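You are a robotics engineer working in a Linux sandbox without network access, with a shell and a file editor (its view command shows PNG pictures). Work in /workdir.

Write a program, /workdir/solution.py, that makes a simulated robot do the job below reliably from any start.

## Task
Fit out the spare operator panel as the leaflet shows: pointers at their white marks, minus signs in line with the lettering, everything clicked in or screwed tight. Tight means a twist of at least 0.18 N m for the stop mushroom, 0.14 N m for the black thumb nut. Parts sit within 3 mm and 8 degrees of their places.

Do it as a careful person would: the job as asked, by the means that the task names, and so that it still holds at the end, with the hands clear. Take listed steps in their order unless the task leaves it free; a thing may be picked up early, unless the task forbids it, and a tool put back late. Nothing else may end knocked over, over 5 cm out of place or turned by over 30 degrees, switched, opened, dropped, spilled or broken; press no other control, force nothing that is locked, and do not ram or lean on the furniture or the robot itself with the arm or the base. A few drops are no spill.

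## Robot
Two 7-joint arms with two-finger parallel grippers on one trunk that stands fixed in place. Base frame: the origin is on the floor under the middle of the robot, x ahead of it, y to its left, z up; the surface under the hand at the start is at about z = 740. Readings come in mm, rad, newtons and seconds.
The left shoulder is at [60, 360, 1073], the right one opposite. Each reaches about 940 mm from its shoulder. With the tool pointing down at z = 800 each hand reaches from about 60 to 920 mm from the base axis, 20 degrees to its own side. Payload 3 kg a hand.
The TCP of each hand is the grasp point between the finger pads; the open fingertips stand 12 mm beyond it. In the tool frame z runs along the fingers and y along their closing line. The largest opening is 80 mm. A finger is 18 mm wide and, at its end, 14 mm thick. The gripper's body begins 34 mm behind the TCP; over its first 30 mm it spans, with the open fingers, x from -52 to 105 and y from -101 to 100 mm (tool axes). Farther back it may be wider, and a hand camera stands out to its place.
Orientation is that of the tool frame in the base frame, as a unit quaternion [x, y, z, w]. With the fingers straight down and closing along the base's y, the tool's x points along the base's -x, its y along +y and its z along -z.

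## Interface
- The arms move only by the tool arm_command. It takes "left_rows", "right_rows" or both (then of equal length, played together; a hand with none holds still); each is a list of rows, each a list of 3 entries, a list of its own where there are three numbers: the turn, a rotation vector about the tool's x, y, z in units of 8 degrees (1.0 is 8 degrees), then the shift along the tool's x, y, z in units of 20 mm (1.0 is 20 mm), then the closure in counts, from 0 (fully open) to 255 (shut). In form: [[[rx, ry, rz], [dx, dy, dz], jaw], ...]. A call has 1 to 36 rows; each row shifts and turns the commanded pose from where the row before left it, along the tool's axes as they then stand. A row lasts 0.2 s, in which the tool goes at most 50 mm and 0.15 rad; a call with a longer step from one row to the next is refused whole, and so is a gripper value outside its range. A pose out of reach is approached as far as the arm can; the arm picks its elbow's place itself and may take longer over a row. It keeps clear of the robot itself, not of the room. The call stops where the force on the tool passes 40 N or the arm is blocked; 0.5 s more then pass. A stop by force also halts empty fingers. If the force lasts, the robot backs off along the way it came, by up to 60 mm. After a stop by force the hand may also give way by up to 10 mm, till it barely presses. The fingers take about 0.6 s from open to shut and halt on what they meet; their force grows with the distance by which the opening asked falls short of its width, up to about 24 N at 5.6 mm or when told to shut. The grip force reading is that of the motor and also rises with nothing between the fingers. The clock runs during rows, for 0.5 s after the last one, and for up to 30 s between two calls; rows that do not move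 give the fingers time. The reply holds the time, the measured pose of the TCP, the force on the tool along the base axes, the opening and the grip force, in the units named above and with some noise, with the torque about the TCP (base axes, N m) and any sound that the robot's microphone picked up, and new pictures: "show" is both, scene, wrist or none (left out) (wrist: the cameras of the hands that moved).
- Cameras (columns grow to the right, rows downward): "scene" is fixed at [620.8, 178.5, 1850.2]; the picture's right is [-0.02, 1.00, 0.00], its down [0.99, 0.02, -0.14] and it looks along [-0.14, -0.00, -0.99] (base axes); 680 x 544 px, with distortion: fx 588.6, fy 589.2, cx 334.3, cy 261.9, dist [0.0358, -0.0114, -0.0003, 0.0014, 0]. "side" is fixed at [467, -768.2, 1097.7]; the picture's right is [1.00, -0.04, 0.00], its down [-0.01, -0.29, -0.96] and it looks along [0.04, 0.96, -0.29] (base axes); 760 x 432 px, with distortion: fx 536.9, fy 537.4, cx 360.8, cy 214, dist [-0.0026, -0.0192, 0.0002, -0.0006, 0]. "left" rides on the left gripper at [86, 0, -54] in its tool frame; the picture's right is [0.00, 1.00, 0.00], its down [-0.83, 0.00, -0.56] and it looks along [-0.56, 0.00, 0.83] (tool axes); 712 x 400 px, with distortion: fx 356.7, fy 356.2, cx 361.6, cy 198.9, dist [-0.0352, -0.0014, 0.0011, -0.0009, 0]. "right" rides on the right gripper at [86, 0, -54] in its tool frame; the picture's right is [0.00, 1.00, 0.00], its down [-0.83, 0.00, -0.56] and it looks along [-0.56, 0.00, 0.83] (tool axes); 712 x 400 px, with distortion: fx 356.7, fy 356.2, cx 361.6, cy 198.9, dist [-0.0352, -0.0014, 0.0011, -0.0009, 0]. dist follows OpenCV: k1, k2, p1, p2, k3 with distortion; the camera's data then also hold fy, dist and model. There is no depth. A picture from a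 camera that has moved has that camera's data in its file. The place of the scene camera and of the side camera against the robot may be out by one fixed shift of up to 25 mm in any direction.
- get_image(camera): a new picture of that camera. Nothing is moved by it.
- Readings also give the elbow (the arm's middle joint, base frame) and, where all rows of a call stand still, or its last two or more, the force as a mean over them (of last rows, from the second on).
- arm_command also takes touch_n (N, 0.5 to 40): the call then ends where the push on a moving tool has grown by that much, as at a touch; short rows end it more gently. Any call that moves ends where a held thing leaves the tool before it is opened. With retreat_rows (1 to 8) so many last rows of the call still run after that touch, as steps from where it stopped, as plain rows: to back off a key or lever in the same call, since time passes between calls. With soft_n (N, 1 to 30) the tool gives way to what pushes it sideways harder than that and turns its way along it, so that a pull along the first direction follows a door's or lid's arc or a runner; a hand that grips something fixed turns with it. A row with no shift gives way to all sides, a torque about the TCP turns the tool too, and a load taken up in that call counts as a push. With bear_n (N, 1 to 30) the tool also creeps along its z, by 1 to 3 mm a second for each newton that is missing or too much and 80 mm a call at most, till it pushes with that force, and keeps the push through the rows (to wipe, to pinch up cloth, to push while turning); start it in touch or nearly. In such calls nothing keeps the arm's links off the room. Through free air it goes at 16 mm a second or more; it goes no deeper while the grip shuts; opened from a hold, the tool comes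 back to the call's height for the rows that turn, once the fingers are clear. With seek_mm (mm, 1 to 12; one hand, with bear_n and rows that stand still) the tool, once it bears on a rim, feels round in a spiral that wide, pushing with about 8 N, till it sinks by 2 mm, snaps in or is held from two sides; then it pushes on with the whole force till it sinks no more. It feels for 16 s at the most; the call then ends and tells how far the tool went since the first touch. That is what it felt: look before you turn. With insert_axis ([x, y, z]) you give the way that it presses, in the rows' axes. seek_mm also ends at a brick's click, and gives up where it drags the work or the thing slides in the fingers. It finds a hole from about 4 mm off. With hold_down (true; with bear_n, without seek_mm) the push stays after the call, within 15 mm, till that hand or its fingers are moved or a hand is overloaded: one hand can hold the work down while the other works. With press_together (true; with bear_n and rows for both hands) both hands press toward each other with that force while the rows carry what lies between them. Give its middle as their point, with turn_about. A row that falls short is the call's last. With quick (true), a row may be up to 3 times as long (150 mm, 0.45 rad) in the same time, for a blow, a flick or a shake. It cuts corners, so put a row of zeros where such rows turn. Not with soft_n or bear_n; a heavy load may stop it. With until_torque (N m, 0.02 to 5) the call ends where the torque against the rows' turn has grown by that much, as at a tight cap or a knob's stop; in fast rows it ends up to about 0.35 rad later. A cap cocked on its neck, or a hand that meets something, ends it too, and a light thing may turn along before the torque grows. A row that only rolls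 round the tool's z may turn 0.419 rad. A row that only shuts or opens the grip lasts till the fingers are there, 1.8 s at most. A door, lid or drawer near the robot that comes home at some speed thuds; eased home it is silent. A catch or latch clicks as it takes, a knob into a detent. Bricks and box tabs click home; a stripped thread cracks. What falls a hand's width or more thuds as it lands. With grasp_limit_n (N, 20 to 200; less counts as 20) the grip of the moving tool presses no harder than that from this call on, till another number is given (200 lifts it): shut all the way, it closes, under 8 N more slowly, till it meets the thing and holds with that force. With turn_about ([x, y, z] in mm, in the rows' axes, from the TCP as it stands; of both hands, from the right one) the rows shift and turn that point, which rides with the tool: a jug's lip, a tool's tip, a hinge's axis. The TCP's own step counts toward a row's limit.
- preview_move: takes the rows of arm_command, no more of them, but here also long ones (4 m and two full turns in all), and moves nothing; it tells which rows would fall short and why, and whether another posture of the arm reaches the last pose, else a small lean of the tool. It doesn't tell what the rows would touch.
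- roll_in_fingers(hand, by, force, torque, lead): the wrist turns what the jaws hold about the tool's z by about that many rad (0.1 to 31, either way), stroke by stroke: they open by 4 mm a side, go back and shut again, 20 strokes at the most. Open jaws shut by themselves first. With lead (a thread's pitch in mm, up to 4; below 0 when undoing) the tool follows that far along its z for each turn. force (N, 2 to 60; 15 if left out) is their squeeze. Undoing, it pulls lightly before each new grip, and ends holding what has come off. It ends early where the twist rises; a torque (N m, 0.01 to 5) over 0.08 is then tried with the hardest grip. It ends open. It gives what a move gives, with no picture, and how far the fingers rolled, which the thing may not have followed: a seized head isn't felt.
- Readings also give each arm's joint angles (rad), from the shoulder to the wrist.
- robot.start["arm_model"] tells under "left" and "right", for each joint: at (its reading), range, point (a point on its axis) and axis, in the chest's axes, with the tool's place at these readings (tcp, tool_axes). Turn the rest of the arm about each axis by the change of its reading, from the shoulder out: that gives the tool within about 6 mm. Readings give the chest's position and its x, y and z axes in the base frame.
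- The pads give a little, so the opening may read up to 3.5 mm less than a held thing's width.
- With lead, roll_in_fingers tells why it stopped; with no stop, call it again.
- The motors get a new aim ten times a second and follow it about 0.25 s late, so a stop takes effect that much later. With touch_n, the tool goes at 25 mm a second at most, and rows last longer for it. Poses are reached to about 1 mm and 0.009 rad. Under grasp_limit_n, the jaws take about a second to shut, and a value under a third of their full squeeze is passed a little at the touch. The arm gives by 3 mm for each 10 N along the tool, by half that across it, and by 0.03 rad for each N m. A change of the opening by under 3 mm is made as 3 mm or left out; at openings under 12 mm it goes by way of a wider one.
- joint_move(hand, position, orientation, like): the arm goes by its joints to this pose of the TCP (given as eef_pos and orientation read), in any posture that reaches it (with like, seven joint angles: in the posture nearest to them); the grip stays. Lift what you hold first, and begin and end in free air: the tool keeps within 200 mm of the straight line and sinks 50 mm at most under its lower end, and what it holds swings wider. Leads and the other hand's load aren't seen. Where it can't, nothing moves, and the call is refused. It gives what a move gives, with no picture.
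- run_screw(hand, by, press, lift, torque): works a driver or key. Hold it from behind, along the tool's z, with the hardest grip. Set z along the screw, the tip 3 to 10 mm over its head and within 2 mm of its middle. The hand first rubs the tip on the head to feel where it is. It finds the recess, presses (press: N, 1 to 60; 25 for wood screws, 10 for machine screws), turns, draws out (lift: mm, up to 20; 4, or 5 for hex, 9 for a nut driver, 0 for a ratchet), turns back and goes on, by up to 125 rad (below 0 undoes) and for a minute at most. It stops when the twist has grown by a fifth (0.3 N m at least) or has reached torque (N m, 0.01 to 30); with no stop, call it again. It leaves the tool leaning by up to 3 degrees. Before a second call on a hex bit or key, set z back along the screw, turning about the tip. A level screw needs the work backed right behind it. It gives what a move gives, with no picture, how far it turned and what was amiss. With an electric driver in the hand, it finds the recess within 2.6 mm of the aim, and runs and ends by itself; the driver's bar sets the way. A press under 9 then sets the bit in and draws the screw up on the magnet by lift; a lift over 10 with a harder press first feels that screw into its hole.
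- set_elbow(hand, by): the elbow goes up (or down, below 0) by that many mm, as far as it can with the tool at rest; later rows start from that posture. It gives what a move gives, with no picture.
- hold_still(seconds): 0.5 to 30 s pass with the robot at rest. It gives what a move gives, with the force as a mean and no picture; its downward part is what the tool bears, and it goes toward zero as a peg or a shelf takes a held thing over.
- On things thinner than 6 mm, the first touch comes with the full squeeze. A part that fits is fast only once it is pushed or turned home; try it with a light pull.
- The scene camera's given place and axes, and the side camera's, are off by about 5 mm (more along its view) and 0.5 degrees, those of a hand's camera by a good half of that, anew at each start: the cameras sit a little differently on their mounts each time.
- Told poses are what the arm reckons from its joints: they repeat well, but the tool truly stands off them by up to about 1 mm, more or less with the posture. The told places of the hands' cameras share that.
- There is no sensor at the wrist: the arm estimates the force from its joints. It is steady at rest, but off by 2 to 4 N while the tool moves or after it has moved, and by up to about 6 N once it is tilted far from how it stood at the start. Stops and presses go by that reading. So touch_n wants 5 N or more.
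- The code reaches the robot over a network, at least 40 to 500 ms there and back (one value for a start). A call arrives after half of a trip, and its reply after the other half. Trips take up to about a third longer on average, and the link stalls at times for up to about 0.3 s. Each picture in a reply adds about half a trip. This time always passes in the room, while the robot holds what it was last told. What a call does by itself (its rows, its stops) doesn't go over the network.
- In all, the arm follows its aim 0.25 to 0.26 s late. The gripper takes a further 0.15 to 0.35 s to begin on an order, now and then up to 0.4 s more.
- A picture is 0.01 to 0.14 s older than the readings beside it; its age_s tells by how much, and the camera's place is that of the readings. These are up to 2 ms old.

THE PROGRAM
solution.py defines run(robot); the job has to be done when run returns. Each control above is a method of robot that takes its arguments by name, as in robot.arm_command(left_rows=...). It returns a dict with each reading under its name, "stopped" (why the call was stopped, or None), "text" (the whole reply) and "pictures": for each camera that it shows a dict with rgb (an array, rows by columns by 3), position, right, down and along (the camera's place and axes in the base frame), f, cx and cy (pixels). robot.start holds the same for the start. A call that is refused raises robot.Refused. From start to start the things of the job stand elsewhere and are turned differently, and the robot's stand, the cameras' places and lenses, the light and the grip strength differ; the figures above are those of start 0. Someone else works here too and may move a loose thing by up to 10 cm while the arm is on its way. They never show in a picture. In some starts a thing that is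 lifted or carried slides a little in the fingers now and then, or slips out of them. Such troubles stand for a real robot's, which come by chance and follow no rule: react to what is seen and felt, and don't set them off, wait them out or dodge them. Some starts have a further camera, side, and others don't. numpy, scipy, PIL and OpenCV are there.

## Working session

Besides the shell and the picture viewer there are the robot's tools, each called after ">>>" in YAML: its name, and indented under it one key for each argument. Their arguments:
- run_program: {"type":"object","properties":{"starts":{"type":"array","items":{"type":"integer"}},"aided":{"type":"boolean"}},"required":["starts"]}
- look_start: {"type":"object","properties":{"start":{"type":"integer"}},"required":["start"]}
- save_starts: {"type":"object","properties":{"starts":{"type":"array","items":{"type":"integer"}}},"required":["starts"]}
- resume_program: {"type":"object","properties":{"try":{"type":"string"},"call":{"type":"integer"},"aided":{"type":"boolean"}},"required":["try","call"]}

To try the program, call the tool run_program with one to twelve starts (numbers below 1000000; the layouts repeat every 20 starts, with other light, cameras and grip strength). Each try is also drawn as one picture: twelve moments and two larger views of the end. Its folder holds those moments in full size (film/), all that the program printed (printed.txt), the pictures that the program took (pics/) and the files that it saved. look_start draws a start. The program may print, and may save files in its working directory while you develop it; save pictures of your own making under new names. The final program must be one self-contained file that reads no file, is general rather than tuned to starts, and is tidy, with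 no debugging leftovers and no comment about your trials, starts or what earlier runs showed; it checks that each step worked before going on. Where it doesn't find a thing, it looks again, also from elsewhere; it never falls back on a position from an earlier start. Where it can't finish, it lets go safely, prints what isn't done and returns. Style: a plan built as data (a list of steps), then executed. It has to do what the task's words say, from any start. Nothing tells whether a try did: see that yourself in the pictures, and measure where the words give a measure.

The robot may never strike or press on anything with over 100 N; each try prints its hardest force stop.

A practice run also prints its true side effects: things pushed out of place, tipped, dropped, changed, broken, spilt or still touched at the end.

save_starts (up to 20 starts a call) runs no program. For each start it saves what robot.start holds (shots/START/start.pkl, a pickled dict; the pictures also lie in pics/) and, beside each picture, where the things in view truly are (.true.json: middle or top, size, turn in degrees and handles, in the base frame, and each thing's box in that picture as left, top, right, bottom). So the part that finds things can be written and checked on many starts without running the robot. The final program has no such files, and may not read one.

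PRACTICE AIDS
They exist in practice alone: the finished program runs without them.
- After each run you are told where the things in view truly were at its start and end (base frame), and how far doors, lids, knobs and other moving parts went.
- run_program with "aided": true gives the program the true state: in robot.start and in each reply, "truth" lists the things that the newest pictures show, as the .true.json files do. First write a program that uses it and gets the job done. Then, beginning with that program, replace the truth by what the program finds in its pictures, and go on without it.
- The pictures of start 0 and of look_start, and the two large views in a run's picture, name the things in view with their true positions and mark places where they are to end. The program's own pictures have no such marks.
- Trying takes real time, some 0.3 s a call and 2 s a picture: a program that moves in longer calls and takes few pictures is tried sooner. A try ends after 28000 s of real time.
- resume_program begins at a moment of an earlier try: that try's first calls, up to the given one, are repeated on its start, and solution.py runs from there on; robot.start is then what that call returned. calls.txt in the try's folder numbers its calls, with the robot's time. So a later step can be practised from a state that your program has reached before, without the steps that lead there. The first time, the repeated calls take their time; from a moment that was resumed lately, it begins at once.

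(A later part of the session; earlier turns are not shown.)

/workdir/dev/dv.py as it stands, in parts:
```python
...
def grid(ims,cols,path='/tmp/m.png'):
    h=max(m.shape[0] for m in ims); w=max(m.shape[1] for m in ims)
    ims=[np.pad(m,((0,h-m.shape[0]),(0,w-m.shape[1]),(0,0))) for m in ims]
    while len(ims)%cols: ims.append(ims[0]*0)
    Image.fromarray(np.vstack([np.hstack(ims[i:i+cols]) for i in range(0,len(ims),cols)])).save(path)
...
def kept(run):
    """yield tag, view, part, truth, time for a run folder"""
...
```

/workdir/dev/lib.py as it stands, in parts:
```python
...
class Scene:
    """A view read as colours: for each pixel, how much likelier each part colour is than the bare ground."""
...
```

```bash
cd /workdir; grep -n -B12 -A8 "passed\|40 N\|force on the tool went" runs/018_start4/printed.txt | cut -c1-220 | head -80
```

```text
176-STEP plus keycap (67, -112) attempt 0 t 796.3
177-  move right [  -9.8 -356.1  -35.9] cost 4.9 yaw 60 pitch -20 w 20 doubt 0.5 -> [  67.  -112.    -8.2] pitch 20
178-   sight [-183.8 -285.6  -35.9] tilt 0 match 0.65 share 0.93 | true-est [-86.2  89.6  -0.1] dyaw -34.3 tilt 0
179-  move right [-183.8 -285.6  -35.9] cost 1.8 yaw 43 pitch -0 w 20 doubt 0.0 -> [  67.  -112.    -8.2] pitch 0
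180-   sight [-183.3 -285.6  -35.9] tilt 0 match 0.70 share 0.91 | true-est [-86.7  89.6  -0.1] dyaw -34.5 tilt 0
181-  move right [-183.3 -285.6  -35.9] cost 1.7 yaw 43 pitch -0 w 20 doubt 0.0 -> [  67.  -112.    -8.2] pitch 0
182-   near [0.2 0.1 0. ] turn -0.2 share 0.82 match 0.75 [-0.  0. -0.] | true-est [-86.9  89.5  -0.1] dyaw -34.3 tilt 0
183-   grip [ 0.1  0.5 -0.1] w 19.1 of 20.0 [-0.8 -0.7  1.7]
184-   hold [-0.2 -0.4 -0.2] [ 0.  -0.2  0. ] share 0.82 w 19.1 | true-est [337.8 -81.9  52.3] dyaw 8.9 tilt 0
185-   in [-0.2  0.1  2.8] [ 0.   0.1 -0.2] underside -5.4 short 0.0
186-    ['heard: snap']
187-   push [-0.   0.7  0.2] [-4.9 -0.4 17.9] clicks 1
188:   stopped: stopped in row 1 (right hand): the force on the tool passed its limit at 40 N (the reading [  67.1 -112.3   13.4] [-0.9  1.3  0.1]
189-   home [ 0.7  0.1 -0. ] turn 0.7 share 0.83 match 0.23 | true-est [-337.   -84.   -37.9] dyaw 9.0 tilt 0
190-STEP plus keycap (37, -142) attempt 0 t 847.3
191-  move left [-270.5 -196.2  -35.9] cost 2.2 yaw 9 pitch -0 w 20 doubt 0.0 -> [  37.  -142.    -8.2] pitch 0
192-   sight [-270.9 -195.4  -35.9] tilt 0 match 0.70 share 0.65 | true-est [ 0.9 -0.6 -0.1] dyaw -0.1 tilt 0
193-  move left [-270.9 -195.4  -35.9] cost 1.4 yaw 9 pitch -0 w 20 doubt 0.0 -> [  37.  -142.    -8.2] pitch 0
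194-   near [-0.1  0.1  0. ] turn 1.0 share 0.01 match -0.82 [13.3 -6.5  0. ] | true-est [ 54.  -47.6  -0.1] dyaw -1.0 tilt 0
195-Trying again: the plus keycap isn't where it was.
196-STEP plus keycap (37, -142) attempt 1 t 864.2
```

```bash
cd /workdir; for s in 1 4 5 6 7 9 14 2; do echo == $s; grep -h "stopped:" runs/018_start$s/printed.txt | cut -c1-110 | sed 's/row [0-9]*//; s/(left hand)//; s/(right hand)//; s/\[.*//' | sort | uniq -c; grep -h "Trying\|Stopped\|heard" runs/018_start$s/printed.txt | sort | uniq -c; done
```

```text
== 1
      5    stopped: stopped in  : it sank and bears again, or is held from two sides; the com 
      3    stopped: stopped in  : it sank and bears again, or is held from two sides; the comm 
      1    stopped: stopped in  : the force on the tool changed by as much as was asked; the 
      7    stopped: stopped in  : the force on the tool changed by as much as was asked; the  
      5    stopped: stopped in  : the force on the tool changed by as much as was asked; the c 
      1    stopped: stopped in  : the held thing left the tool; the commanded pose is now the  
      1     ['heard: pop']
     14     ['heard: snap']
      1 Trying again: the knob isn't where it was.
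      1 Trying again: the red lens wasn't gripped as meant.
      2 heard: snap
== 4
      1    stopped: stopped in  : it sank and bears again, or is held from two sides; the com 
      3    stopped: stopped in  : it sank and bears again, or is held from two sides; the comm 
      1    stopped: stopped in  : the force on the tool changed by as much as was asked; the  
      6    stopped: stopped in  : the force on the tool changed by as much as was asked; the c 
      1    stopped: stopped in  : the force on the tool passed its limit at 40 N (the reading 
     14     ['heard: snap']
      1 Trying again: the plus keycap isn't where it was.
      1 heard: snap
== 5
      1    stopped: stopped in  : it sank and bears again, or is held from two sides; the com 
      2    stopped: stopped in  : it sank and bears again, or is held from two sides; the comm 
      3    stopped: stopped in  : the force on the tool changed by as much as was asked; the  
      4    stopped: stopped in  : the force on the tool changed by as much as was asked; the c 
      1    stopped: stopped in  : the held thing left the tool; the commanded pose is now the  
      9     ['heard: snap']
      1     ['heard: thud']
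      1 Stopped: the hand met something on its way.
      2 Trying again: the fingers met something on their way to the green lens.
      1 Trying again: the knob isn't where it was.
      4 Trying again: the left arm can't get there (it found no way there; nothing moved).
      1 Trying again: there is no way to take the green button.
      1 heard: snap
== 6
      5    stopped: stopped in  : it sank and bears again, or is held from two sides; the com 
      8    stopped: stopped in  : it sank and bears again, or is held from two sides; the comm 
      4    stopped: stopped in  : the force on the tool changed by as much as was asked; the  
     10    stopped: stopped in  : the force on the tool changed by as much as was asked; the c 
      1    stopped: stopped in  : the force on the tool passed its limit at 40 N (the reading 
     14     ['heard: snap']
      1 Trying again: the red button isn't where it was.
      1 Trying again: there is no way to take the red button.
      4 heard: snap
== 7
      2    stopped: stopped in  : the force on the tool changed by as much as was asked; the c 
      1 Stopped: the green lens couldn't be fitted.
      8 Trying again: the green lens isn't where it was.
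== 9
      4    stopped: stopped in  : it sank and bears again, or is held from two sides; the com 
      2    stopped: stopped in  : it sank and bears again, or is held from two sides; the comm 
      1    stopped: stopped in  : the force on the tool changed by as much as was asked; the 
      5    stopped: stopped in  : the force on the tool changed by as much as was asked; the  
      8    stopped: stopped in  : the force on the tool changed by as much as was asked; the c 
     14     ['heard: snap']
      1 Trying again: the knob isn't where it was.
      1 Trying again: there is no way to take the red button.
      1 heard: snap
== 14
      2    stopped: stopped in  : the force on the tool changed by as much as was asked; the c 
      1     ['heard: snap']
      1 Stopped: the orange lens couldn't be fitted.
      8 Trying again: the left arm can't get there (it found no way there; nothing moved).
== 2
      2    stopped: stopped in  : it sank and bears again, or is held from two sides; the com 
      8    stopped: stopped in  : it sank and bears again, or is held from two sides; the comm 
      5    stopped: stopped in  : the force on the tool changed by as much as was asked; the  
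     12    stopped: stopped in  : the force on the tool changed by as much as was asked; the c 
     14     ['heard: snap']
      1 Trying again: the green button isn't where it was.
      3 heard: snap
```

```bash
cd /workdir; sed -n 500,510p runs/018_start4/calls.txt | cut -c1-400; grep -n -B12 -A3 "passed its" runs/018_start6/printed.txt | cut -c1-200;  grep -n -B14 -A10 "pop" runs/018_start1/printed.txt | cut -c1-200
```

```text
500 837.0 s arm_command
501 838.2 s arm_command
502 839.3 s arm_command
503 841.4 s arm_command
504 844.1 s arm_command
505 845.0 s arm_command
506 846.2 s arm_command
507 847.3 s arm_command
508 847.5 s get_image
509 851.2 s arm_command
510 855.9 s arm_command
287-   in [ 0.4 -1.2  3. ] [-0.1 -4.7  1.8] underside -5.2 short 0.0
288-    ['heard: snap']
289-   push [ 1.  -1.3  0.9] [-7.  -9.4 18.4] clicks 1
290-   home [0.3 0.2 0.6] turn 0.4 share 0.75 match 0.86 | true-est [0.  0.  0.1] dyaw 0.0 tilt 0
291-STEP scale ring (-55, -112) attempt 0 t 1203.9
292-  move right [ 185.8 -375.1  -41.4] cost 1.6 yaw 0 pitch -0 w 58 doubt 0.0 -> [ -55. -112.    0.] pitch 0
293-   sight [ 186.2 -374.4  -41.5] tilt 0 match 0.77 share 0.79 | true-est [-0.2 -0.6 -0.5] dyaw 30.1 tilt 0
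294-  move right [ 186.2 -374.4  -41.5] cost 1.4 yaw -1 pitch -0 w 58 doubt 0.0 -> [ -55. -112.    0.] pitch 0
295-   near [ 0.3 -0.2  0. ] turn -1.0 share 0.48 match 0.89 [ 0.5 -0.3  0. ] | true-est [-0.6 -0.4 -0.5] dyaw 31.2 tilt 0
296-   grip [-0.5 -0.4  1.2] w 57.1 of 58.0 [-1.5 -1.9  4.3]
297-   hold [0.1 2.2 0.1] [-0.   1.1  0. ] share 0.71 w 57.1 | true-est [1.  1.9 0.2] dyaw 29.7 tilt 0
298-   in [ 0.5 -1.3  0.1] [-0.1 -2.8  0.9] underside 0.1 short 0.0
299:   stopped: stopped in row 1 (right hand): the force on the tool passed its limit at 40 N (the reading [ -55.5 -112.2   14.2] [-3.4 -0.5  5.9]
300-   home [ 1.1  0.3 -1.9] turn 0.5 share 0.88 match 0.64 | true-est [ 0.   0.  -0.5] dyaw 29.0 tilt 0
301-STEP stop collar (43, 126) attempt 0 t 1249.1
302-  move left [174.9 312.4 -40.9] cost 1.7 yaw 30 pitch -0 w 54 doubt 0.0 -> [ 43. 126.   0.] pitch 0
212-  move left [-20.  431.5 -36.5] cost 1.8 yaw 17 pitch -0 w 20 doubt 0.0 -> [ -1. -38.   2.] pitch 0
213-   near [-0.3 -0.3  0. ] turn 2.1 share 0.66 match 0.82 [ 0.  0. -0.] | true-est [-0.6  0.9 -0.5] dyaw 7.5 tilt 0
214-   grip [ 0.4 -0.1 -0.2] w 19.2 of 20.0 [-0.9 -0.1  1.8]
215-   hold [ 0.1 -0.5  0.1] [ 0.   0.5 -0. ] share 0.70 w 19.2 | true-est [ 0.9 -0.3 -0.4] dyaw 7.2 tilt 1
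216-   stopped: stopped in row 5 (left hand): the force on the tool changed by as much as was asked; the c [ -0.8 -37.7  29.6] [-0.4  1.1  2.1]
217-   in [ 0.1 -0.  10.8] [-0.4  1.1  2.1] underside 12.8 short 0.0
218-   stopped: stopped in row 3 (left hand): it sank and bears again, or is held from two sides; the comm [ -0.8 -36.7  19.9] [0.2 1.1 3.6]
219-   seek [0.1 1.  1.1] [0.2 1.1 3.6]  [5.76, -0.873]
220-the left tool went since the first touch: [-0.3, 0.8, -9.4]
221-chest position: [-0.1, 0.0, 1072.9]
222-chest axes: [[1.0, 0.0, 0.0], [0.0, 1.0, 0.0], [0.0, 0.0, 1.0]]
223-stopped in row 3 (left hand): it sank and bears again, or is held from two sides; the commanded pose is now the measured one
224-    ['heard: snap']
225-   push [ 0.4  1.2 -0.4] [-7.8  6.3 19.2] clicks 1
226:    ['heard: pop']
227-   stopped: stopped in row 2 (left hand): the held thing left the tool; the commanded pose is now the  [ -0.4 -36.8  62.9] [-1.1 -0.3  0.9]
228-   home [ 1.   1.5 -1.2] turn -3.3 share 0.74 match 0.83 | true-est [0.  0.  1.4] dyaw 12.0 tilt 0
229-STEP plus keycap (67, -112) attempt 0 t 984.3
230-  move right [  21.1 -342.8  -35.9] cost 1.3 yaw -21 pitch -0 w 20 doubt 0.0 -> [  67.  -112.    -8.2] pitch 0
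231-   sight [  20.8 -343.4  -35.9] tilt 0 match 0.73 share 0.82 | true-est [-0.8  0.4 -0.1] dyaw -0.0 tilt 0
232-  move right [  20.8 -343.4  -35.9] cost 0.9 yaw -20 pitch -0 w 20 doubt 0.0 -> [  67.  -112.    -8.2] pitch 0
233-   near [ 0.5 -0.2  0. ] turn -0.5 share 0.73 match 0.73 [ 0.4 -0.2  0. ] | true-est [-1.3  0.6 -0.1] dyaw 0.5 tilt 0
234-   grip [ 0.2 -0.3 -0.6] w 19.2 of 20.0 [-1.1 -0.6 -2.4]
235-   hold [0.2 1.  0.3] [ 0.   4.5 -0. ] share 0.64 w 19.2 | true-est [0.3 2.  0.8] dyaw -0.2 tilt 1
236-   stopped: stopped in row 7 (right hand): the force on the tool changed by as much as was asked; the  [  67.8 -111.4   21.7] [-0.2  0.4 -1.1]
```

```bash
cd /workdir; cut -c1-230 runs/018_start5/printed.txt | grep -v "^chest\|^the .* tool went\|^stopped in row"
```

```text
calibrated left [ 578.4 -100.8  786.1] -0.12 0.07
calibrated right [ 580.5 -100.6  785.2] 0.00 0.10
survey 19 parts
STEP green lens (53, 62) attempt 0 t 92.8
  move left [-206.1  214.3  -34.8] cost 7.1 yaw -201 pitch 20 w 22 doubt 0.0 -> [ -8. 143.   0.] pitch 74
   sight [-205.7  214.8  -34.8] tilt 94 match 0.89 share 0.82 | true-est [-0.3  0.2 -0.2] dyaw 11.1 tilt 94
  move left [-205.7  214.8  -34.8] cost 7.0 yaw -200 pitch 20 w 22 doubt 0.0 -> [ -8. 143.   0.] pitch 74
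   near [-0.8  0.5  0. ] turn 0.2 share 0.70 match 0.85 [0.1 0.3 0. ] | true-est [ 0.4 -0.4 -0.2] dyaw 10.9 tilt 94
   stopped: stopped in row 7 (left hand): the force on the tool changed by as much as was asked; the c [-202.3  213.4  -22.7] [-1.9  1.  -2.2]
Trying again: the fingers met something on their way to the green lens.
STEP green lens (53, 62) attempt 1 t 117.2
  move right [-205.7  214.8  -34.8] cost 7.9 yaw -200 pitch 20 w 22 doubt 0.0 -> [ -8. 143.   0.] pitch 74
   sight [-206.   215.   -34.8] tilt 94 match 0.91 share 0.89 | true-est [ 0.  -0.  -0.2] dyaw 11.3 tilt 94
  move right [-206.   215.   -34.8] cost 6.7 yaw -200 pitch 20 w 22 doubt 0.0 -> [ -8. 143.   0.] pitch 74
   near [-0.7  0.2  0. ] turn 1.0 share 0.75 match 0.88 [0.1 0.3 0. ] | true-est [ 0.7 -0.4 -0.2] dyaw 10.2 tilt 94
   stopped: stopped in row 6 (right hand): the force on the tool changed by as much as was asked; the  [-202.6  214.6  -20.3] [ 0.9 -0.3  0. ]
Trying again: the fingers met something on their way to the green lens.
STEP green lens (53, 62) attempt 2 t 147.8
  move right [-206.   215.   -34.8] cost 9.5 yaw -200 pitch 20 w 22 doubt 0.0 -> [ -8. 143.   0.] pitch 74
   sight [-206.   215.1  -34.8] tilt 94 match 0.91 share 0.89 | true-est [ 0.  -0.1 -0.2] dyaw 11.2 tilt 94
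  move right [-206.   215.1  -34.8] cost 9.7 yaw -200 pitch 20 w 22 doubt 0.0 -> [ -8. 143.   0.] pitch 74
   near [-1.1 -0.1  0. ] turn 1.5 share 0.75 match 0.87 [0. 0. 0.] | true-est [ 1.  -0.4 -0.2] dyaw 9.7 tilt 94
   grip [0.3 1.4 0.3] w 20.4 of 22.0 [1.4 3.2 2.3]
   hold [-0.7 -0.9 -1.2] [ 0.   0.4 -0. ] share 0.83 w 20.4 | true-est [-1.6 -0.8 -0.4] dyaw -154.4 tilt 2
   stopped: stopped in row 9 (right hand): the force on the tool changed by as much as was asked; the  [-10.5 147.6  18.6] [1.2 1.4 0.5]
   down [-0.1  0.5  1.1] [1.2 1.4 0.5] short 0.0
  move right [ -8. 143.  14.] cost 0.8 yaw -240 pitch -0 w 22 doubt 0.0 -> [ 53.   62.  -10.3] pitch 0
   sight [ -7.9 144.1  14. ] tilt 0 match 0.96 share 0.86 | true-est [-0.1 -0.1  0. ] dyaw 144.5 tilt 0
  move right [ -7.9 144.1  14. ] cost 0.7 yaw -238 pitch -0 w 22 doubt 0.0 -> [ 53.   62.  -10.3] pitch 0
   near [-0.3  0.1  0. ] turn -0.9 share 0.77 match 0.97 [-0.3 -0.2  0. ] | true-est [ 0.1 -0.3  0. ] dyaw 145.4 tilt 0
   grip [ 0.6 -1.   0.5] w 20.4 of 22.0 [1.2 1.2 0.8]
   hold [ 0.1 -0.4  0.2] [-0.  -0.7 -0. ] share 0.83 w 20.4 | true-est [ 0.3 -0.2 -0.7] dyaw 144.3 tilt 1
   in [-0.5  0.4  3. ] [1.1 1.  0. ] underside -7.3 short 0.0
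    ['heard: snap']
   push [-0.5 -0.   0.2] [-8.6 -4.6 19.6] clicks 1
   home [-0.2  0.8 -0.8] turn 5.2 share 0.96 match 0.94 | true-est [0.  0.  0.3] dyaw 159.0 tilt 0
STEP orange lens (53, 22) attempt 0 t 229.0
  move left [ 70.6 221.6 -34.8] cost 6.6 yaw -66 pitch 20 w 22 doubt 0.0 -> [ -8. 143.   0.] pitch 74
   sight [ 70.1 222.9 -34.8] tilt 94 match 0.87 share 0.89 | true-est [ 0.9 -0.9 -0.2] dyaw 10.0 tilt 94
  move left [ 70.1 222.9 -34.8] cost 6.0 yaw -65 pitch 20 w 22 doubt 0.0 -> [ -8. 143.   0.] pitch 74
   near [ 0.9 -0.3  0. ] turn 2.0 share 0.83 match 0.90 [ 0.6 -0.5  0. ] | true-est [ 0.4 -0.4 -0.2] dyaw 7.9 tilt 94
   grip [ 0.2 -0.1  0.1] w 20.7 of 22.0 [ 1.4  1.1 -0.9]
   hold [-0.2  0.9 -0.2] [ 0.   2.3 -0. ] share 0.93 w 20.7 | true-est [0.  0.3 0.9] dyaw -156.7 tilt 1
   stopped: stopped in row 8 (left hand): the force on the tool changed by as much as was asked; the c [-10.4 147.1  17.4] [ 1.4  0.7 -0.2]
   down [-0.2  0.2 -0.1] [ 1.4  0.7 -0.2] short 0.0
  move left [ -8. 143.  14.] cost 1.0 yaw -180 pitch -0 w 22 doubt 0.0 -> [ 53.   22.  -10.3] pitch 0
   sight [ -7.7 143.   14. ] tilt 0 match 0.95 share 0.77 | true-est [-0.3 -0.   0. ] dyaw 138.0 tilt 0
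  move left [ -7.7 143.   14. ] cost 0.8 yaw -175 pitch -0 w 22 doubt 0.0 -> [ 53.   22.  -10.3] pitch 0
   near [-0.1 -0.1  0. ] turn 2.8 share 0.75 match 0.93 [0.4 0.  0. ] | true-est [-0.2  0.1  0. ] dyaw 135.2 tilt 0
   grip [-0.2 -0.1  0.1] w 20.7 of 22.0 [ 1.2 -0.3 -1.6]
   hold [ 0.1 -0.6  0.1] [ 0.  -1.2  0. ] share 0.86 w 20.7 | true-est [-0.3 -0.4 -0.3] dyaw 138.6 tilt 0
   in [0.6 0.2 3.6] [ 5.9 -1.6 -0.6] underside -6.7 short 0.0
    ['heard: snap']
   push [0.9 0.3 0.1] [-2.4  5.1 16.4] clicks 1
   home [0.  0.3 0.8] turn 0.7 share 0.84 match 0.96 | true-est [0.  0.  0.3] dyaw -161.0 tilt 0
STEP red lens (53, -18) attempt 0 t 330.5
  move left [ 12.2 368.3 -34.8] cost 5.8 yaw -195 pitch 20 w 22 doubt 0.0 -> [ -8. 143.   0.] pitch 74
   sight [ 12.8 369.  -34.8] tilt 94 match 0.90 share 0.82 | true-est [-0.8 -0.  -0.2] dyaw 11.0 tilt 94
  move left [ 12.8 369.  -34.8] cost 5.5 yaw -198 pitch 20 w 22 doubt 0.0 -> [ -8. 143.   0.] pitch 74
   near [-1.4  0.2  0. ] turn -0.1 share 0.72 match 0.87 [-0.7 -0.1  0. ] | true-est [ 0.6 -0.2 -0.2] dyaw 11.1 tilt 94
   grip [ 0.1 -0.2 -0.3] w 20.7 of 22.0 [ 2.   0.6 -0.2]
   hold [-0.2  0.5 -0.3] [ 0.   0.1 -0. ] share 0.96 w 20.7 | true-est [ 2.2  0.8 -1. ] dyaw -158.8 tilt 0
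   down [-1.2 -0.1 -1.9] [ 1.1  1.5 -1.6] short 0.0
  move left [ -8. 143.  14.] cost 1.0 yaw -180 pitch -0 w 22 doubt 0.0 -> [ 53.  -18.  -10.3] pitch 0
   sight [ -9.4 143.1  14. ] tilt 0 match 0.97 share 0.85 | true-est [-0.6 -0.1 -0. ] dyaw 136.2 tilt 0
  move left [ -9.4 143.1  14. ] cost 0.9 yaw -175 pitch -0 w 22 doubt 0.0 -> [ 53.  -18.  -10.3] pitch 0
   near [-0.2 -0.1  0. ] turn 4.7 share 0.75 match 0.95 [0.4 0.  0. ] | true-est [-0.3  0.  -0. ] dyaw 131.5 tilt 0
   grip [ 0.  -0.3  0.3] w 20.7 of 22.0 [ 0.7  0.4 -2.1]
   hold [ 0.2 -0.6  0.3] [-0. -1. -0.] share 0.82 w 20.4 | true-est [-0.3 -1.1  0.2] dyaw 162.1 tilt 0
   in [ 0.4 -0.   2.2] [ 1.   0.5 -0.1] underside -8.1 short 0.0
   push [ 0.9 -0.4  1.3] [-6.6  6.5 18.1] clicks 0
    ['heard: snap']
   push more [ 0.6 -0.2  0.4] [-10.    8.9  23.8] clicks 1
   home [-0.5 -0.4 -1. ] turn 4.5 share 0.95 match 0.98 | true-est [0.  0.  0.3] dyaw -138.0 tilt 0
STEP green button (-60, 135) attempt 0 t 425.4
Trying again: there is no way to take the green button.
STEP green button (-60, 135) attempt 1 t 425.4
  move left [-99.9 307.9 -32.5] cost 1.1 yaw -120 pitch -0 w 30 doubt 0.0 -> [-60. 135. -12.] pitch 0
   sight [-99.8 307.5 -32.5] tilt 0 match 0.80 share 0.62 | true-est [-0.2 -0.5 -0.5] dyaw 123.3 tilt 0
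  move left [-99.8 307.5 -32.5] cost 0.9 yaw -120 pitch -0 w 30 doubt 0.0 -> [-60. 135. -12.] pitch 0
   near [-0.3 -0.1  0. ] turn -1.7 share 0.65 match 0.85 [-0.3  0.2  0. ] | true-est [ 0.  -0.4 -0.5] dyaw 125.0 tilt 0
   grip [ 0.7 -0.1 -0.1] w 28.5 of 30.0 [ 0.1  1.6 -0.4]
   hold [ 0.4 -0.8  0.5] [ 0.   2.9 -0. ] share 0.60 w 28.5 | true-est [ 0.1 -0.  -0.3] dyaw 123.8 tilt 0
   in [ 0.3 -0.5  2.4] [ 0.5  0.6 -1.8] underside -9.6 short 0.0
    ['heard: snap']
   push [ 0.3 -0.6 -0. ] [-6.8  5.8 16.3] clicks 1
   home [-0.3 -0.5 -1.2] turn 3.1 share 0.72 match 0.84 | true-est [0.  0.  0.5] dyaw 124.0 tilt 0
STEP red button (-60, 87) attempt 0 t 474.4
  move left [-177.3   31.1  -32.5] cost 0.9 yaw -120 pitch -0 w 30 doubt 0.0 -> [-60.  87. -12.] pitch 0
   sight [-177.4   31.1  -32.5] tilt 0 match 0.84 share 0.64 | true-est [ 0.4 -0.1 -0.5] dyaw -154.2 tilt 0
  move left [-177.4   31.1  -32.5] cost 0.8 yaw -118 pitch -0 w 30 doubt 0.0 -> [-60.  87. -12.] pitch 0
   near [-0.3 -0.3  0. ] turn -1.7 share 0.58 match 0.82 [ 0. -0. -0.] | true-est [ 0.7  0.2 -0.5] dyaw -152.5 tilt 0
   grip [ 0.1  0.7 -0.1] w 28.5 of 30.0 [ 0.5  1.3 -0.6]
   hold [ 0.3 -1.   0.4] [ 0.   2.2 -0. ] share 0.53 w 28.5 | true-est [ 0.6 -0.5  0.2] dyaw -154.9 tilt 0
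   in [ 0.4 -0.6  2.6] [ 4.5 -1.  -0.1] underside -9.4 short 0.0
    ['heard: snap']
   push [ 0.6 -0.6  0.2] [-2.4  4.8 19.7] clicks 1
   home [-0.5 -1.1 -2.4] turn -1.0 share 0.70 match 0.88 | true-est [0.  0.  0.5] dyaw -140.0 tilt 0
STEP white button (-60, 39) attempt 0 t 514.5
  move left [175.7 335.1 -32.5] cost 1.4 yaw -30 pitch -0 w 30 doubt 0.0 -> [-60.  39. -12.] pitch 0
   sight [176.2 335.6 -32.5] tilt 0 match 0.84 share 0.63 | true-est [-0.2 -0.6 -0.5] dyaw 106.6 tilt 0
  move left [176.2 335.6 -32.5] cost 1.0 yaw -30 pitch -0 w 30 doubt 0.0 -> [-60.  39. -12.] pitch 0
   near [ 0.2 -0.3  0. ] turn -4.2 share 0.61 match 0.88 [-0.2 -0.3 -0. ] | true-est [-0.3 -0.3 -0.5] dyaw 110.8 tilt 0
   grip [ 0.4 -0.7 -0.2] w 28.8 of 30.0 [ 0.5  0.7 -0.3]
   hold [-0.2 -0.6 -0.3] [0.  1.2 0. ] share 0.74 w 28.5 | true-est [-1.  -0.9 -0.1] dyaw 107.1 tilt 1
   stopped: stopped in row 6 (left hand): the force on the tool changed by as much as was asked; the c [-59.2  38.6  23.8] [ 0.8  0.2 -0.9]
   in [ 0.4  0.2 10. ] [ 0.8  0.2 -0.9] underside -2.0 short 0.0
    ['heard: snap']
   stopped: stopped in row 3 (left hand): it sank and bears again, or is held from two sides; the comm [-59.3  39.6  13.9] [ 2.7  1.8 -0.6]
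   seek [0.3 1.2 0.1] [ 2.7  1.8 -0.6] e left tool went since the first touch: [0.0, 0.9, -9.9]
heard: snap
   push [0.3 1.2 0.1] [-3.6  7.6 16.9] clicks 1
   home [ 0.8 -1.3 -2.9] turn -2.1 share 0.74 match 0.74 | true-est [0.  0.  0.5] dyaw 77.0 tilt 0
STEP blue button (-60, -9) attempt 0 t 560.9
  move left [  8.  234.6 -32.5] cost 1.0 yaw -60 pitch -0 w 30 doubt 0.0 -> [-60.  -9. -12.] pitch 0
   sight [  8.1 235.  -32.5] tilt 0 match 0.79 share 0.62 | true-est [-0.1 -1.  -0.5] dyaw 172.1 tilt 0
  move left [  8.1 235.  -32.5] cost 0.9 yaw -61 pitch -0 w 30 doubt 0.0 -> [-60.  -9. -12.] pitch 0
   near [ 0.1 -0.2  0. ] turn 0.4 share 0.69 match 0.74 [-0.  0. -0.] | true-est [-0.2 -0.9 -0.5] dyaw 171.7 tilt 0
   grip [-0.3  0.2  0.1] w 28.5 of 30.0 [-0.5 -1.   0.4]
   hold [-0.  -0.7 -0. ] [-0.   1.2  0. ] share 0.48 w 28.5 | true-est [-0.9 -1.   0. ] dyaw 171.9 tilt 0
   in [0.5 0.7 2.5] [ 2.8  2.5 -0.5] underside -9.5 short 0.0
    ['heard: snap']
   push [0.9 0.9 0.1] [-3.8 11.5 19.5] clicks 1
   home [ 0.4 -1.  -2. ] turn 1.7 share 0.67 match 0.86 | true-est [0.  0.  0.5] dyaw 157.0 tilt 0
STEP knob (-1, 66) attempt 0 t 600.2
  move left [-143.1  189.8  -36.4] cost 2.0 yaw -75 pitch -0 w 20 doubt 0.0 -> [-1. 66.  2.] pitch 0
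   sight [-143.2  189.5  -36.5] tilt 0 match 0.78 share 0.74 | true-est [ 1.2 -0.5 -0.5] dyaw 3.6 tilt 0
  move left [-143.2  189.5  -36.5] cost 1.9 yaw -80 pitch -0 w 20 doubt 0.0 -> [-1. 66.  2.] pitch 0
   near [-0.2  0.   0. ] turn -1.0 share 0.01 match -0.93 [ -6.3 -13.6  -0. ] | true-est [71.3 52.5 -0.5] dyaw -16.4 tilt 0
Trying again: the knob isn't where it was.
STEP knob (-1, 66) attempt 1 t 614.2
  move left [-143.2  189.5  -36.5] cost 1.8 yaw -80 pitch -0 w 20 doubt 0.0 -> [-1. 66.  2.] pitch 0
   sight [-71.8 241.7 -36.4] tilt 0 match 0.79 share 0.69 | true-est [-0.2  0.3 -0.6] dyaw -3.8 tilt 0
  move left [-71.8 241.7 -36.4] cost 1.8 yaw -108 pitch -0 w 20 doubt 0.0 -> [-1. 66.  2.] pitch 0
   sight [-72.  242.  -36.5] tilt 0 match 0.80 share 0.74 | true-est [-0.   0.  -0.5] dyaw 4.6 tilt 0
  move left [-72.  242.  -36.5] cost 1.8 yaw -117 pitch -0 w 20 doubt 0.0 -> [-1. 66.  2.] pitch 0
   near [-0.4 -0.5  0. ] turn 2.0 share 0.73 match 0.83 [-0.4 -0.8  0. ] | true-est [ 0.4  0.6 -0.5] dyaw 2.6 tilt 0
   grip [ 0.2 -0.5 -0.6] w 19.2 of 20.0 [-1.5  0.8 -1.7]
   hold [0.2 0.8 0.4] [ 0.   3.6 -0. ] share 0.80 w 19.2 | true-est [ 2.2  0.8 -0.6] dyaw 3.1 tilt 0
   stopped: stopped in row 7 (left hand): the force on the tool changed by as much as was asked; the c [-0.2 66.4 29.6] [ 0.6  1.5 -1.8]
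   in [ 0.6  0.2 11.2] [ 0.6  1.5 -1.8] underside 13.2 short 0.0
   stopped: stopped in row 3 (left hand): it sank and bears again, or is held from two sides; the comm [ 0.8 67.  19.3] [1.9 1.8 0.5]
   seek [1.6 0.8 0.9] [1.9 1.8 0.5]  -1.222]
    ['heard: snap']
   push [ 1.7  1.3 -0.9] [-4.7  6.6 18. ] clicks 1
   home [ 0.6  0.8 -0.4] turn 0.4 share 0.75 match 0.75 | true-est [0.  0.  0.4] dyaw 4.0 tilt 0
STEP knob (-1, 14) attempt 0 t 666.4
  move right [ -14.4 -312.5  -36.4] cost 1.8 yaw -27 pitch -0 w 20 doubt 0.0 -> [-1. 14.  2.] pitch 0
   sight [ -14.6 -312.5  -36.4] tilt 0 match 0.83 share 0.75 | true-est [-0.4 -0.5 -0.6] dyaw -4.4 tilt 0
  move right [ -14.6 -312.5  -36.4] cost 1.6 yaw -21 pitch -0 w 20 doubt 0.0 -> [-1. 14.  2.] pitch 0
   near [0.5 0.2 0. ] turn -2.5 share 0.74 match 0.87 [0.6 0.1 0. ] | true-est [-0.9 -0.6 -0.6] dyaw -1.9 tilt 0
   grip [ 0.1 -0.6  0.4] w 19.2 of 20.0 [1.2 0.4 0.8]
   hold [-0.1  0.5 -0.2] [ 0.  -0.1  0. ] share 0.76 w 19.2 | true-est [ 0.   0.2 -0.1] dyaw -3.0 tilt 0
   stopped: stopped in row 8 (right hand): the force on the tool changed by as much as was asked; the  [-0.4 13.5 29.4] [0.8 0.1 0.6]
   in [ 0.3 -0.2 10. ] [0.8 0.1 0.6] underside 12.0 short 0.0
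   stopped: stopped in row 3 (right hand): it sank and bears again, or is held from two sides; the com [-0.6 13.  20.7] [-0.3  0.8  0.7]
   seek [ 0.1 -0.7  1.3] [-0.3  0.8  0.7] the right tool went since the first touch: [-0.3, -0.6, 0.2]
    ['heard: snap']
   push [ 0.3 -0.5 -0.3] [-6.6 -2.  20.9] clicks 1
   home [ 0.7 -0.5 -0.5] turn 0.6 share 0.77 match 0.77 | true-est [0.  0.  0.4] dyaw -2.0 tilt 0
STEP knob (-1, -38) attempt 0 t 719.4
  move left [110.7 425.8 -36.4] cost 2.2 yaw -6 pitch -0 w 20 doubt 0.0 -> [ -1. -38.   2.] pitch 0
   sight [111.2 425.4 -36.5] tilt 0 match 0.83 share 0.79 | true-est [-0.2  0.6 -0.5] dyaw 5.7 tilt 0
  move left [111.2 425.4 -36.5] cost 1.8 yaw -7 pitch -0 w 20 doubt 0.0 -> [ -1. -38.   2.] pitch 0
   near [0.4 0.2 0. ] turn 2.0 share 0.72 match 0.89 [0.5 0.6 0. ] | true-est [-0.6  0.4 -0.5] dyaw 3.7 tilt 0
   grip [ 0.5 -0.2 -0.2] w 19.2 of 20.0 [1.  0.2 0.1]
    left hand out of reach, approached as far as the arm can: row 10 (row 10: joint 1 at its end (1 is at the shoulder); short by 37.0 mm and 0.07 rad) [ 2.9 -1.6 -1.6  1.6 -1.6  1.6  1.9]
    left hand out of reach, approached as far as the arm can: row 2 (row 2: joint 1 at its end (1 is at the shoulder); short by 20.0 mm and 0.0 rad) [ 2.9 -1.4 -1.6  1.6 -1.4  1.5  1.9]
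Trying again: the left arm can't get there (it found no way there; nothing moved).
   hold [0.1 0.4 0.1] [-0.   4.3  0. ] share 0.65 w 19.2 | true-est [0.6 0.7 0.5] dyaw 6.2 tilt 0
   down [-0.4  0.2  0.5] [-0.2  2.1  3.9] short 0.0
STEP knob (-1, -38) attempt 1 t 774.9
  move left [ 50.  325.  -36.4] cost 1.5 yaw 37 pitch -0 w 20 doubt 0.0 -> [ -1. -38.   2.] pitch 0
   sight [ 49.4 324.6 -36.5] tilt 0 match 0.86 share 0.78 | true-est [-0.4  0.4 -0.5] dyaw 5.1 tilt 0
  move left [ 49.4 324.6 -36.5] cost 1.6 yaw 38 pitch -0 w 20 doubt 0.0 -> [ -1. -38.   2.] pitch 0
   near [0.2 0.9 0. ] turn -0.9 share 0.70 match 0.89 [0.1 1.3 0. ] | true-est [-0.6 -0.5 -0.5] dyaw 6.0 tilt 0
   grip [-0.1 -0.1 -0.2] w 19.2 of 20.0 [ 1.2  1.2 -1.5]
    left hand out of reach, approached as far as the arm can: row 8 (row 8: joint 1, 7 at its end (1 is at the shoulder); short by 33.0 mm and 0.017 rad) [ 2.9 -1.5 -1.6  1.6 -1.5  1.5  2.1]
    left hand out of reach, approached as far as the arm can: row 3 (row 3: joint 1, 7 at its end (1 is at the shoulder); short by 40.0 mm and 0.0 rad) [ 2.9 -1.3 -1.6  1.6 -1.3  1.5  2. ]
Trying again: the left arm can't get there (it found no way there; nothing moved).
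   hold [-0.1  0.6 -0.2] [ 0.   3.5 -0. ] share 0.69 w 19.2 | true-est [ 0.7  0.9 -0.6] dyaw 6.3 tilt 1
   down [ 0.5 -0.4 -0.3] [-1.7  1.2  1.5] short 0.0
STEP knob (-1, -38) attempt 2 t 820.7
  move left [ 50.  325.  -36.4] cost 1.5 yaw 44 pitch -0 w 20 doubt 0.0 -> [ -1. -38.   2.] pitch 0
   sight [ 49.9 324.3 -36.5] tilt 0 match 0.86 share 0.78 | true-est [-0.9 -0.3 -0.5] dyaw 5.1 tilt 0
  move left [ 49.9 324.3 -36.5] cost 1.6 yaw 45 pitch -0 w 20 doubt 0.0 -> [ -1. -38.   2.] pitch 0
   near [-0.1  0.7  0. ] turn -0.9 share 0.67 match 0.88 [-0.3  1.   0. ] | true-est [-0.9 -1.  -0.5] dyaw 6.0 tilt 0
   grip [-0.6 -0.7  0.2] w 19.2 of 20.0 [1.1 0.4 0.4]
    left hand out of reach, approached as far as the arm can: row 8 (row 8: joint 1, 7 at its end (1 is at the shoulder); short by 40.0 mm and 0.0 rad) [ 2.9 -1.4 -1.7  1.6 -1.4  1.4  2.1]
Trying again: the left arm can't get there (it found no way there; nothing moved).
   hold [-0.1  0.6 -0.2] [-0.   3.9  0. ] share 0.68 w 19.2 | true-est [0.6 0.6 0.3] dyaw 6.7 tilt 1
   down [ 0.5 -0.2 -0.2] [ 0.  -1.8  2.3] short 0.0
STEP knob (-1, -38) attempt 3 t 870.0
  move left [ 50.  325.  -36.4] cost 1.5 yaw 44 pitch -0 w 20 doubt 0.0 -> [ -1. -38.   2.] pitch 0
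   sight [ 49.8 324.5 -36.5] tilt 0 match 0.86 share 0.79 | true-est [-0.8  0.5 -0.5] dyaw 4.9 tilt 0
  move left [ 49.8 324.5 -36.5] cost 1.6 yaw 46 pitch -0 w 20 doubt 0.0 -> [ -1. -38.   2.] pitch 0
   near [0.3 0.8 0. ] turn -2.0 share 0.68 match 0.89 [0.2 1.  0. ] | true-est [-1.1 -0.3 -0.5] dyaw 7.0 tilt 0
   grip [0.1 0.7 0.7] w 19.2 of 20.0 [ 1.6 -0.4 -0.1]
    left hand out of reach, approached as far as the arm can: row 8 (row 8: joint 1, 7 at its end (1 is at the shoulder); short by 37.0 mm and 0.0 rad) [ 2.9 -1.4 -1.7  1.6 -1.4  1.4  2.1]
Trying again: the left arm can't get there (it found no way there; nothing moved).
    ['heard: thud']
   stopped: stopped in row 7 (left hand): the held thing left the tool; the commanded pose is now the  [ 50.8 325.3  81.8] [ 0.1  0.7 -2.5]
Stopped: the hand met something on its way.
Not done: knob, plus keycap, plus keycap, minus keycap, minus keycap, scale ring, stop collar, hand wheel, stop mushroom, thumb nut
```

```bash
cd /workdir; awk '$2>965 && $2<990' runs/018_start1/calls.txt; awk '$2>1238 && $2<1252' runs/018_start6/calls.txt; cat runs/018_start7/printed.txt | cut -c1-200 | head -40; ls runs/018_start7/pics | tail -5
```

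```text
507 965.7 s arm_command
508 968.2 s arm_command
509 969.4 s arm_command
510 970.8 s arm_command
511 972.0 s arm_command
512 974.0 s arm_command
513 977.8 s arm_command
514 980.4 s arm_command
515 981.5 s arm_command
516 983.1 s arm_command
517 984.3 s arm_command
518 984.7 s get_image
519 986.5 s arm_command
674 1238.4 s arm_command
675 1238.8 s get_image
676 1240.0 s arm_command
677 1241.6 s arm_command
678 1246.5 s arm_command
679 1247.9 s arm_command
680 1249.1 s arm_command
681 1249.5 s get_image
calibrated left [578.5  49.9 785.8] 0.05 0.10
calibrated right [580.7  51.3 785. ] 0.05 0.06
survey 19 parts
STEP green lens (53, 62) attempt 0 t 104.0
  move left [ 90.9 327.7 -34.8] cost 9.7 yaw -3 pitch -0 w 29 doubt 0.0 -> [-200.7 -213.9  -33.9] pitch 0
   sight [ 91.3 327.3 -34.8] tilt 94 match 0.90 share 0.83 | true-est [-1.3  0.7 -0.2] dyaw 13.7 tilt 94
  move left [ 91.3 327.3 -34.8] cost 9.5 yaw -6 pitch -0 w 29 doubt 0.0 -> [-201.4 -213.9  -33.9] pitch 0
   near [-0.2  0.2  0. ] turn 1.3 share 0.75 match 0.92 [-1.  -0.2  0. ] | true-est [-0.7  0.5 -0.2] dyaw 12.4 tilt 94
   grip [ 0.1 -0.5  0.3] w 27.3 of 28.6 [-1.   0.1  0.9]
   hold [ 0.5 -1.3  0.8] [-0.  -0.5 -0. ] share 0.79 w 27.3 | true-est [-0.2 -0.   1.8] dyaw 7.6 tilt 93
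   stopped: stopped in row 7 (left hand): the force on the tool changed by as much as was asked; the c [-199.5 -199.8  -32. ] [-1.2 -0.7  2.2]
   down [0.4 0.3 0.7] [-1.2 -0.7  2.2] short 0.0
  move left [-200.  -200.   -34.8] cost 5.5 yaw -96 pitch 20 w 22 doubt 0.0 -> [ -14. -146.    0.] pitch 74
   sight [-199.2 -199.3  -34.8] tilt 94 match 0.89 share 0.86 | true-est [-0.8 -0.7 -0.2] dyaw 10.9 tilt 94
  move left [-199.2 -199.3  -34.8] cost 5.4 yaw -95 pitch 20 w 22 doubt 0.0 -> [ -14. -146.    0.] pitch 74
   near [ 0.7 -0.6  0. ] turn 1.8 share 0.58 match 0.85 [ 0.2 -1.4  0. ] | true-est [-1.  -0.1 -0.2] dyaw 9.1 tilt 94
   grip [-0.1  0.3 -0.3] w 20.6 of 22.0 [-0.3 -1.3 -0.1]
   hold [-0.8 -0.6 -1.3] [ 0.  -1.6 -0. ] share 0.98 w 20.6 | true-est [ 0.2 -1.  -1.6] dyaw -155.8 tilt 3
   stopped: stopped in row 9 (left hand): the force on the tool changed by as much as was asked; the c [ -16.  -150.    18.4] [-2.9 -4.5 -1.8]
   down [ 0.1 -0.4  0.4] [-2.9 -4.5 -1.8] short 0.0
  move left [ -14. -146.   14.] cost 0.9 yaw -90 pitch -0 w 22 doubt 0.0 -> [ 53.   62.  -10.3] pitch 0
   sight [ -15.3 -147.6   14. ] tilt 0 match 1.00 share 0.81 | true-est [-0.7  0.6  0. ] dyaw -154.2 tilt 0
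  move left [ -15.3 -147.6   14. ] cost 0.8 yaw -92 pitch -0 w 22 doubt 0.0 -> [ 53.   62.  -10.3] pitch 0
   near [-0.1  0.4  0. ] turn -0.2 share 0.85 match 0.04 [0.1 4.9 0. ] | true-est [-0.7  0.3  0. ] dyaw -154.0 tilt 0
Trying again: the green lens isn't where it was.
STEP green lens (53, 62) attempt 1 t 228.6
  move left [ -15.3 -147.6   14. ] cost 0.8 yaw -92 pitch -0 w 22 doubt 0.0 -> [ 53.   62.  -10.3] pitch 0
   sight [ -15.5 -147.4   14. ] tilt 0 match 1.00 share 0.80 | true-est [-0.5  0.4  0. ] dyaw -154.1 tilt 0
  move left [ -15.5 -147.4   14. ] cost 0.8 yaw -92 pitch -0 w 22 doubt 0.0 -> [ 53.   62.  -10.3] pitch 0
   near [0.  0.2 0. ] turn 3.6 share 0.81 match 0.03 [-0.1 -2.8  0. ] | true-est [-0.5  0.2  0. ] dyaw -157.7 tilt 0
Trying again: the green lens isn't where it was.
STEP green lens (53, 62) attempt 2 t 238.1
  move left [ -15.5 -147.4   14. ] cost 0.8 yaw -92 pitch -0 w 22 doubt 0.0 -> [ 53.   62.  -10.3] pitch 0
   sight [ -15.7 -147.1   14. ] tilt 0 match 1.00 share 0.81 | true-est [-0.3  0.1  0. ] dyaw -156.7 tilt 0
  move left [ -15.7 -147.1   14. ] cost 0.8 yaw -89 pitch -0 w 22 doubt 0.0 -> [ 53.   62.  -10.3] pitch 0
   near [0.2 0.1 0. ] turn -0.5 share 0.73 match 0.10 [ 0.  10.5  0. ] | true-est [-0.5 -0.   0. ] dyaw -156.2 tilt 0
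Trying again: the green lens isn't where it was.
STEP green lens (53, 62) attempt 3 t 250.5
  move left [ -15.7 -147.1   14. ] cost 0.8 yaw -89 pitch -0 w 22 doubt 0.0 -> [ 53.   62.  -10.3] pitch 0
   sight [ -15.5 -147.3   14. ] tilt 0 match 1.00 share 0.84 | true-est [-0.5  0.3  0. ] dyaw -159.7 tilt 0
192_left.png
194_left.json
194_left.png
200_left.json
200_left.png
```

```bash
cd /workdir/dev; export OMP_NUM_THREADS=1 OPENBLAS_NUM_THREADS=1; cat > t_a.py <<'E'
from dv import *
K=[k for k in kept('018_start7') if k.tag=='near']
k=K[2]; v=k.view; S=Scene(v)
ev=np.clip(S.evidence['green']*127+128,0,255).astype(np.uint8)
grid([v.rgb,np.dstack([ev]*3),np.dstack([S.ignored*255,S.foreign*255,S.top*255]).astype(np.uint8)],2)
E
python t_a.py
cat > /workdir/solution.py <<'E'
import numpy as np
def run(robot):
    def show(r): print([l for l in r["text"].splitlines() if l.startswith(("left_eef","left_cont","left_wid","left_fing","left_tor","heard","stopped","time"))], flush=True)
    show(robot.start)
    j=int(255*(1-26.2/80))
    show(robot.arm_command(left_rows=[[[0,0,0],[0,0,0],j]]*3, show="wrist"))
    for i in range(8):
        show(robot.arm_command(left_rows=[[[0,0,0],[0,0,-0.15],j]], show="wrist" if i%2 else "none"))
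E
```

```text
(no output)
```

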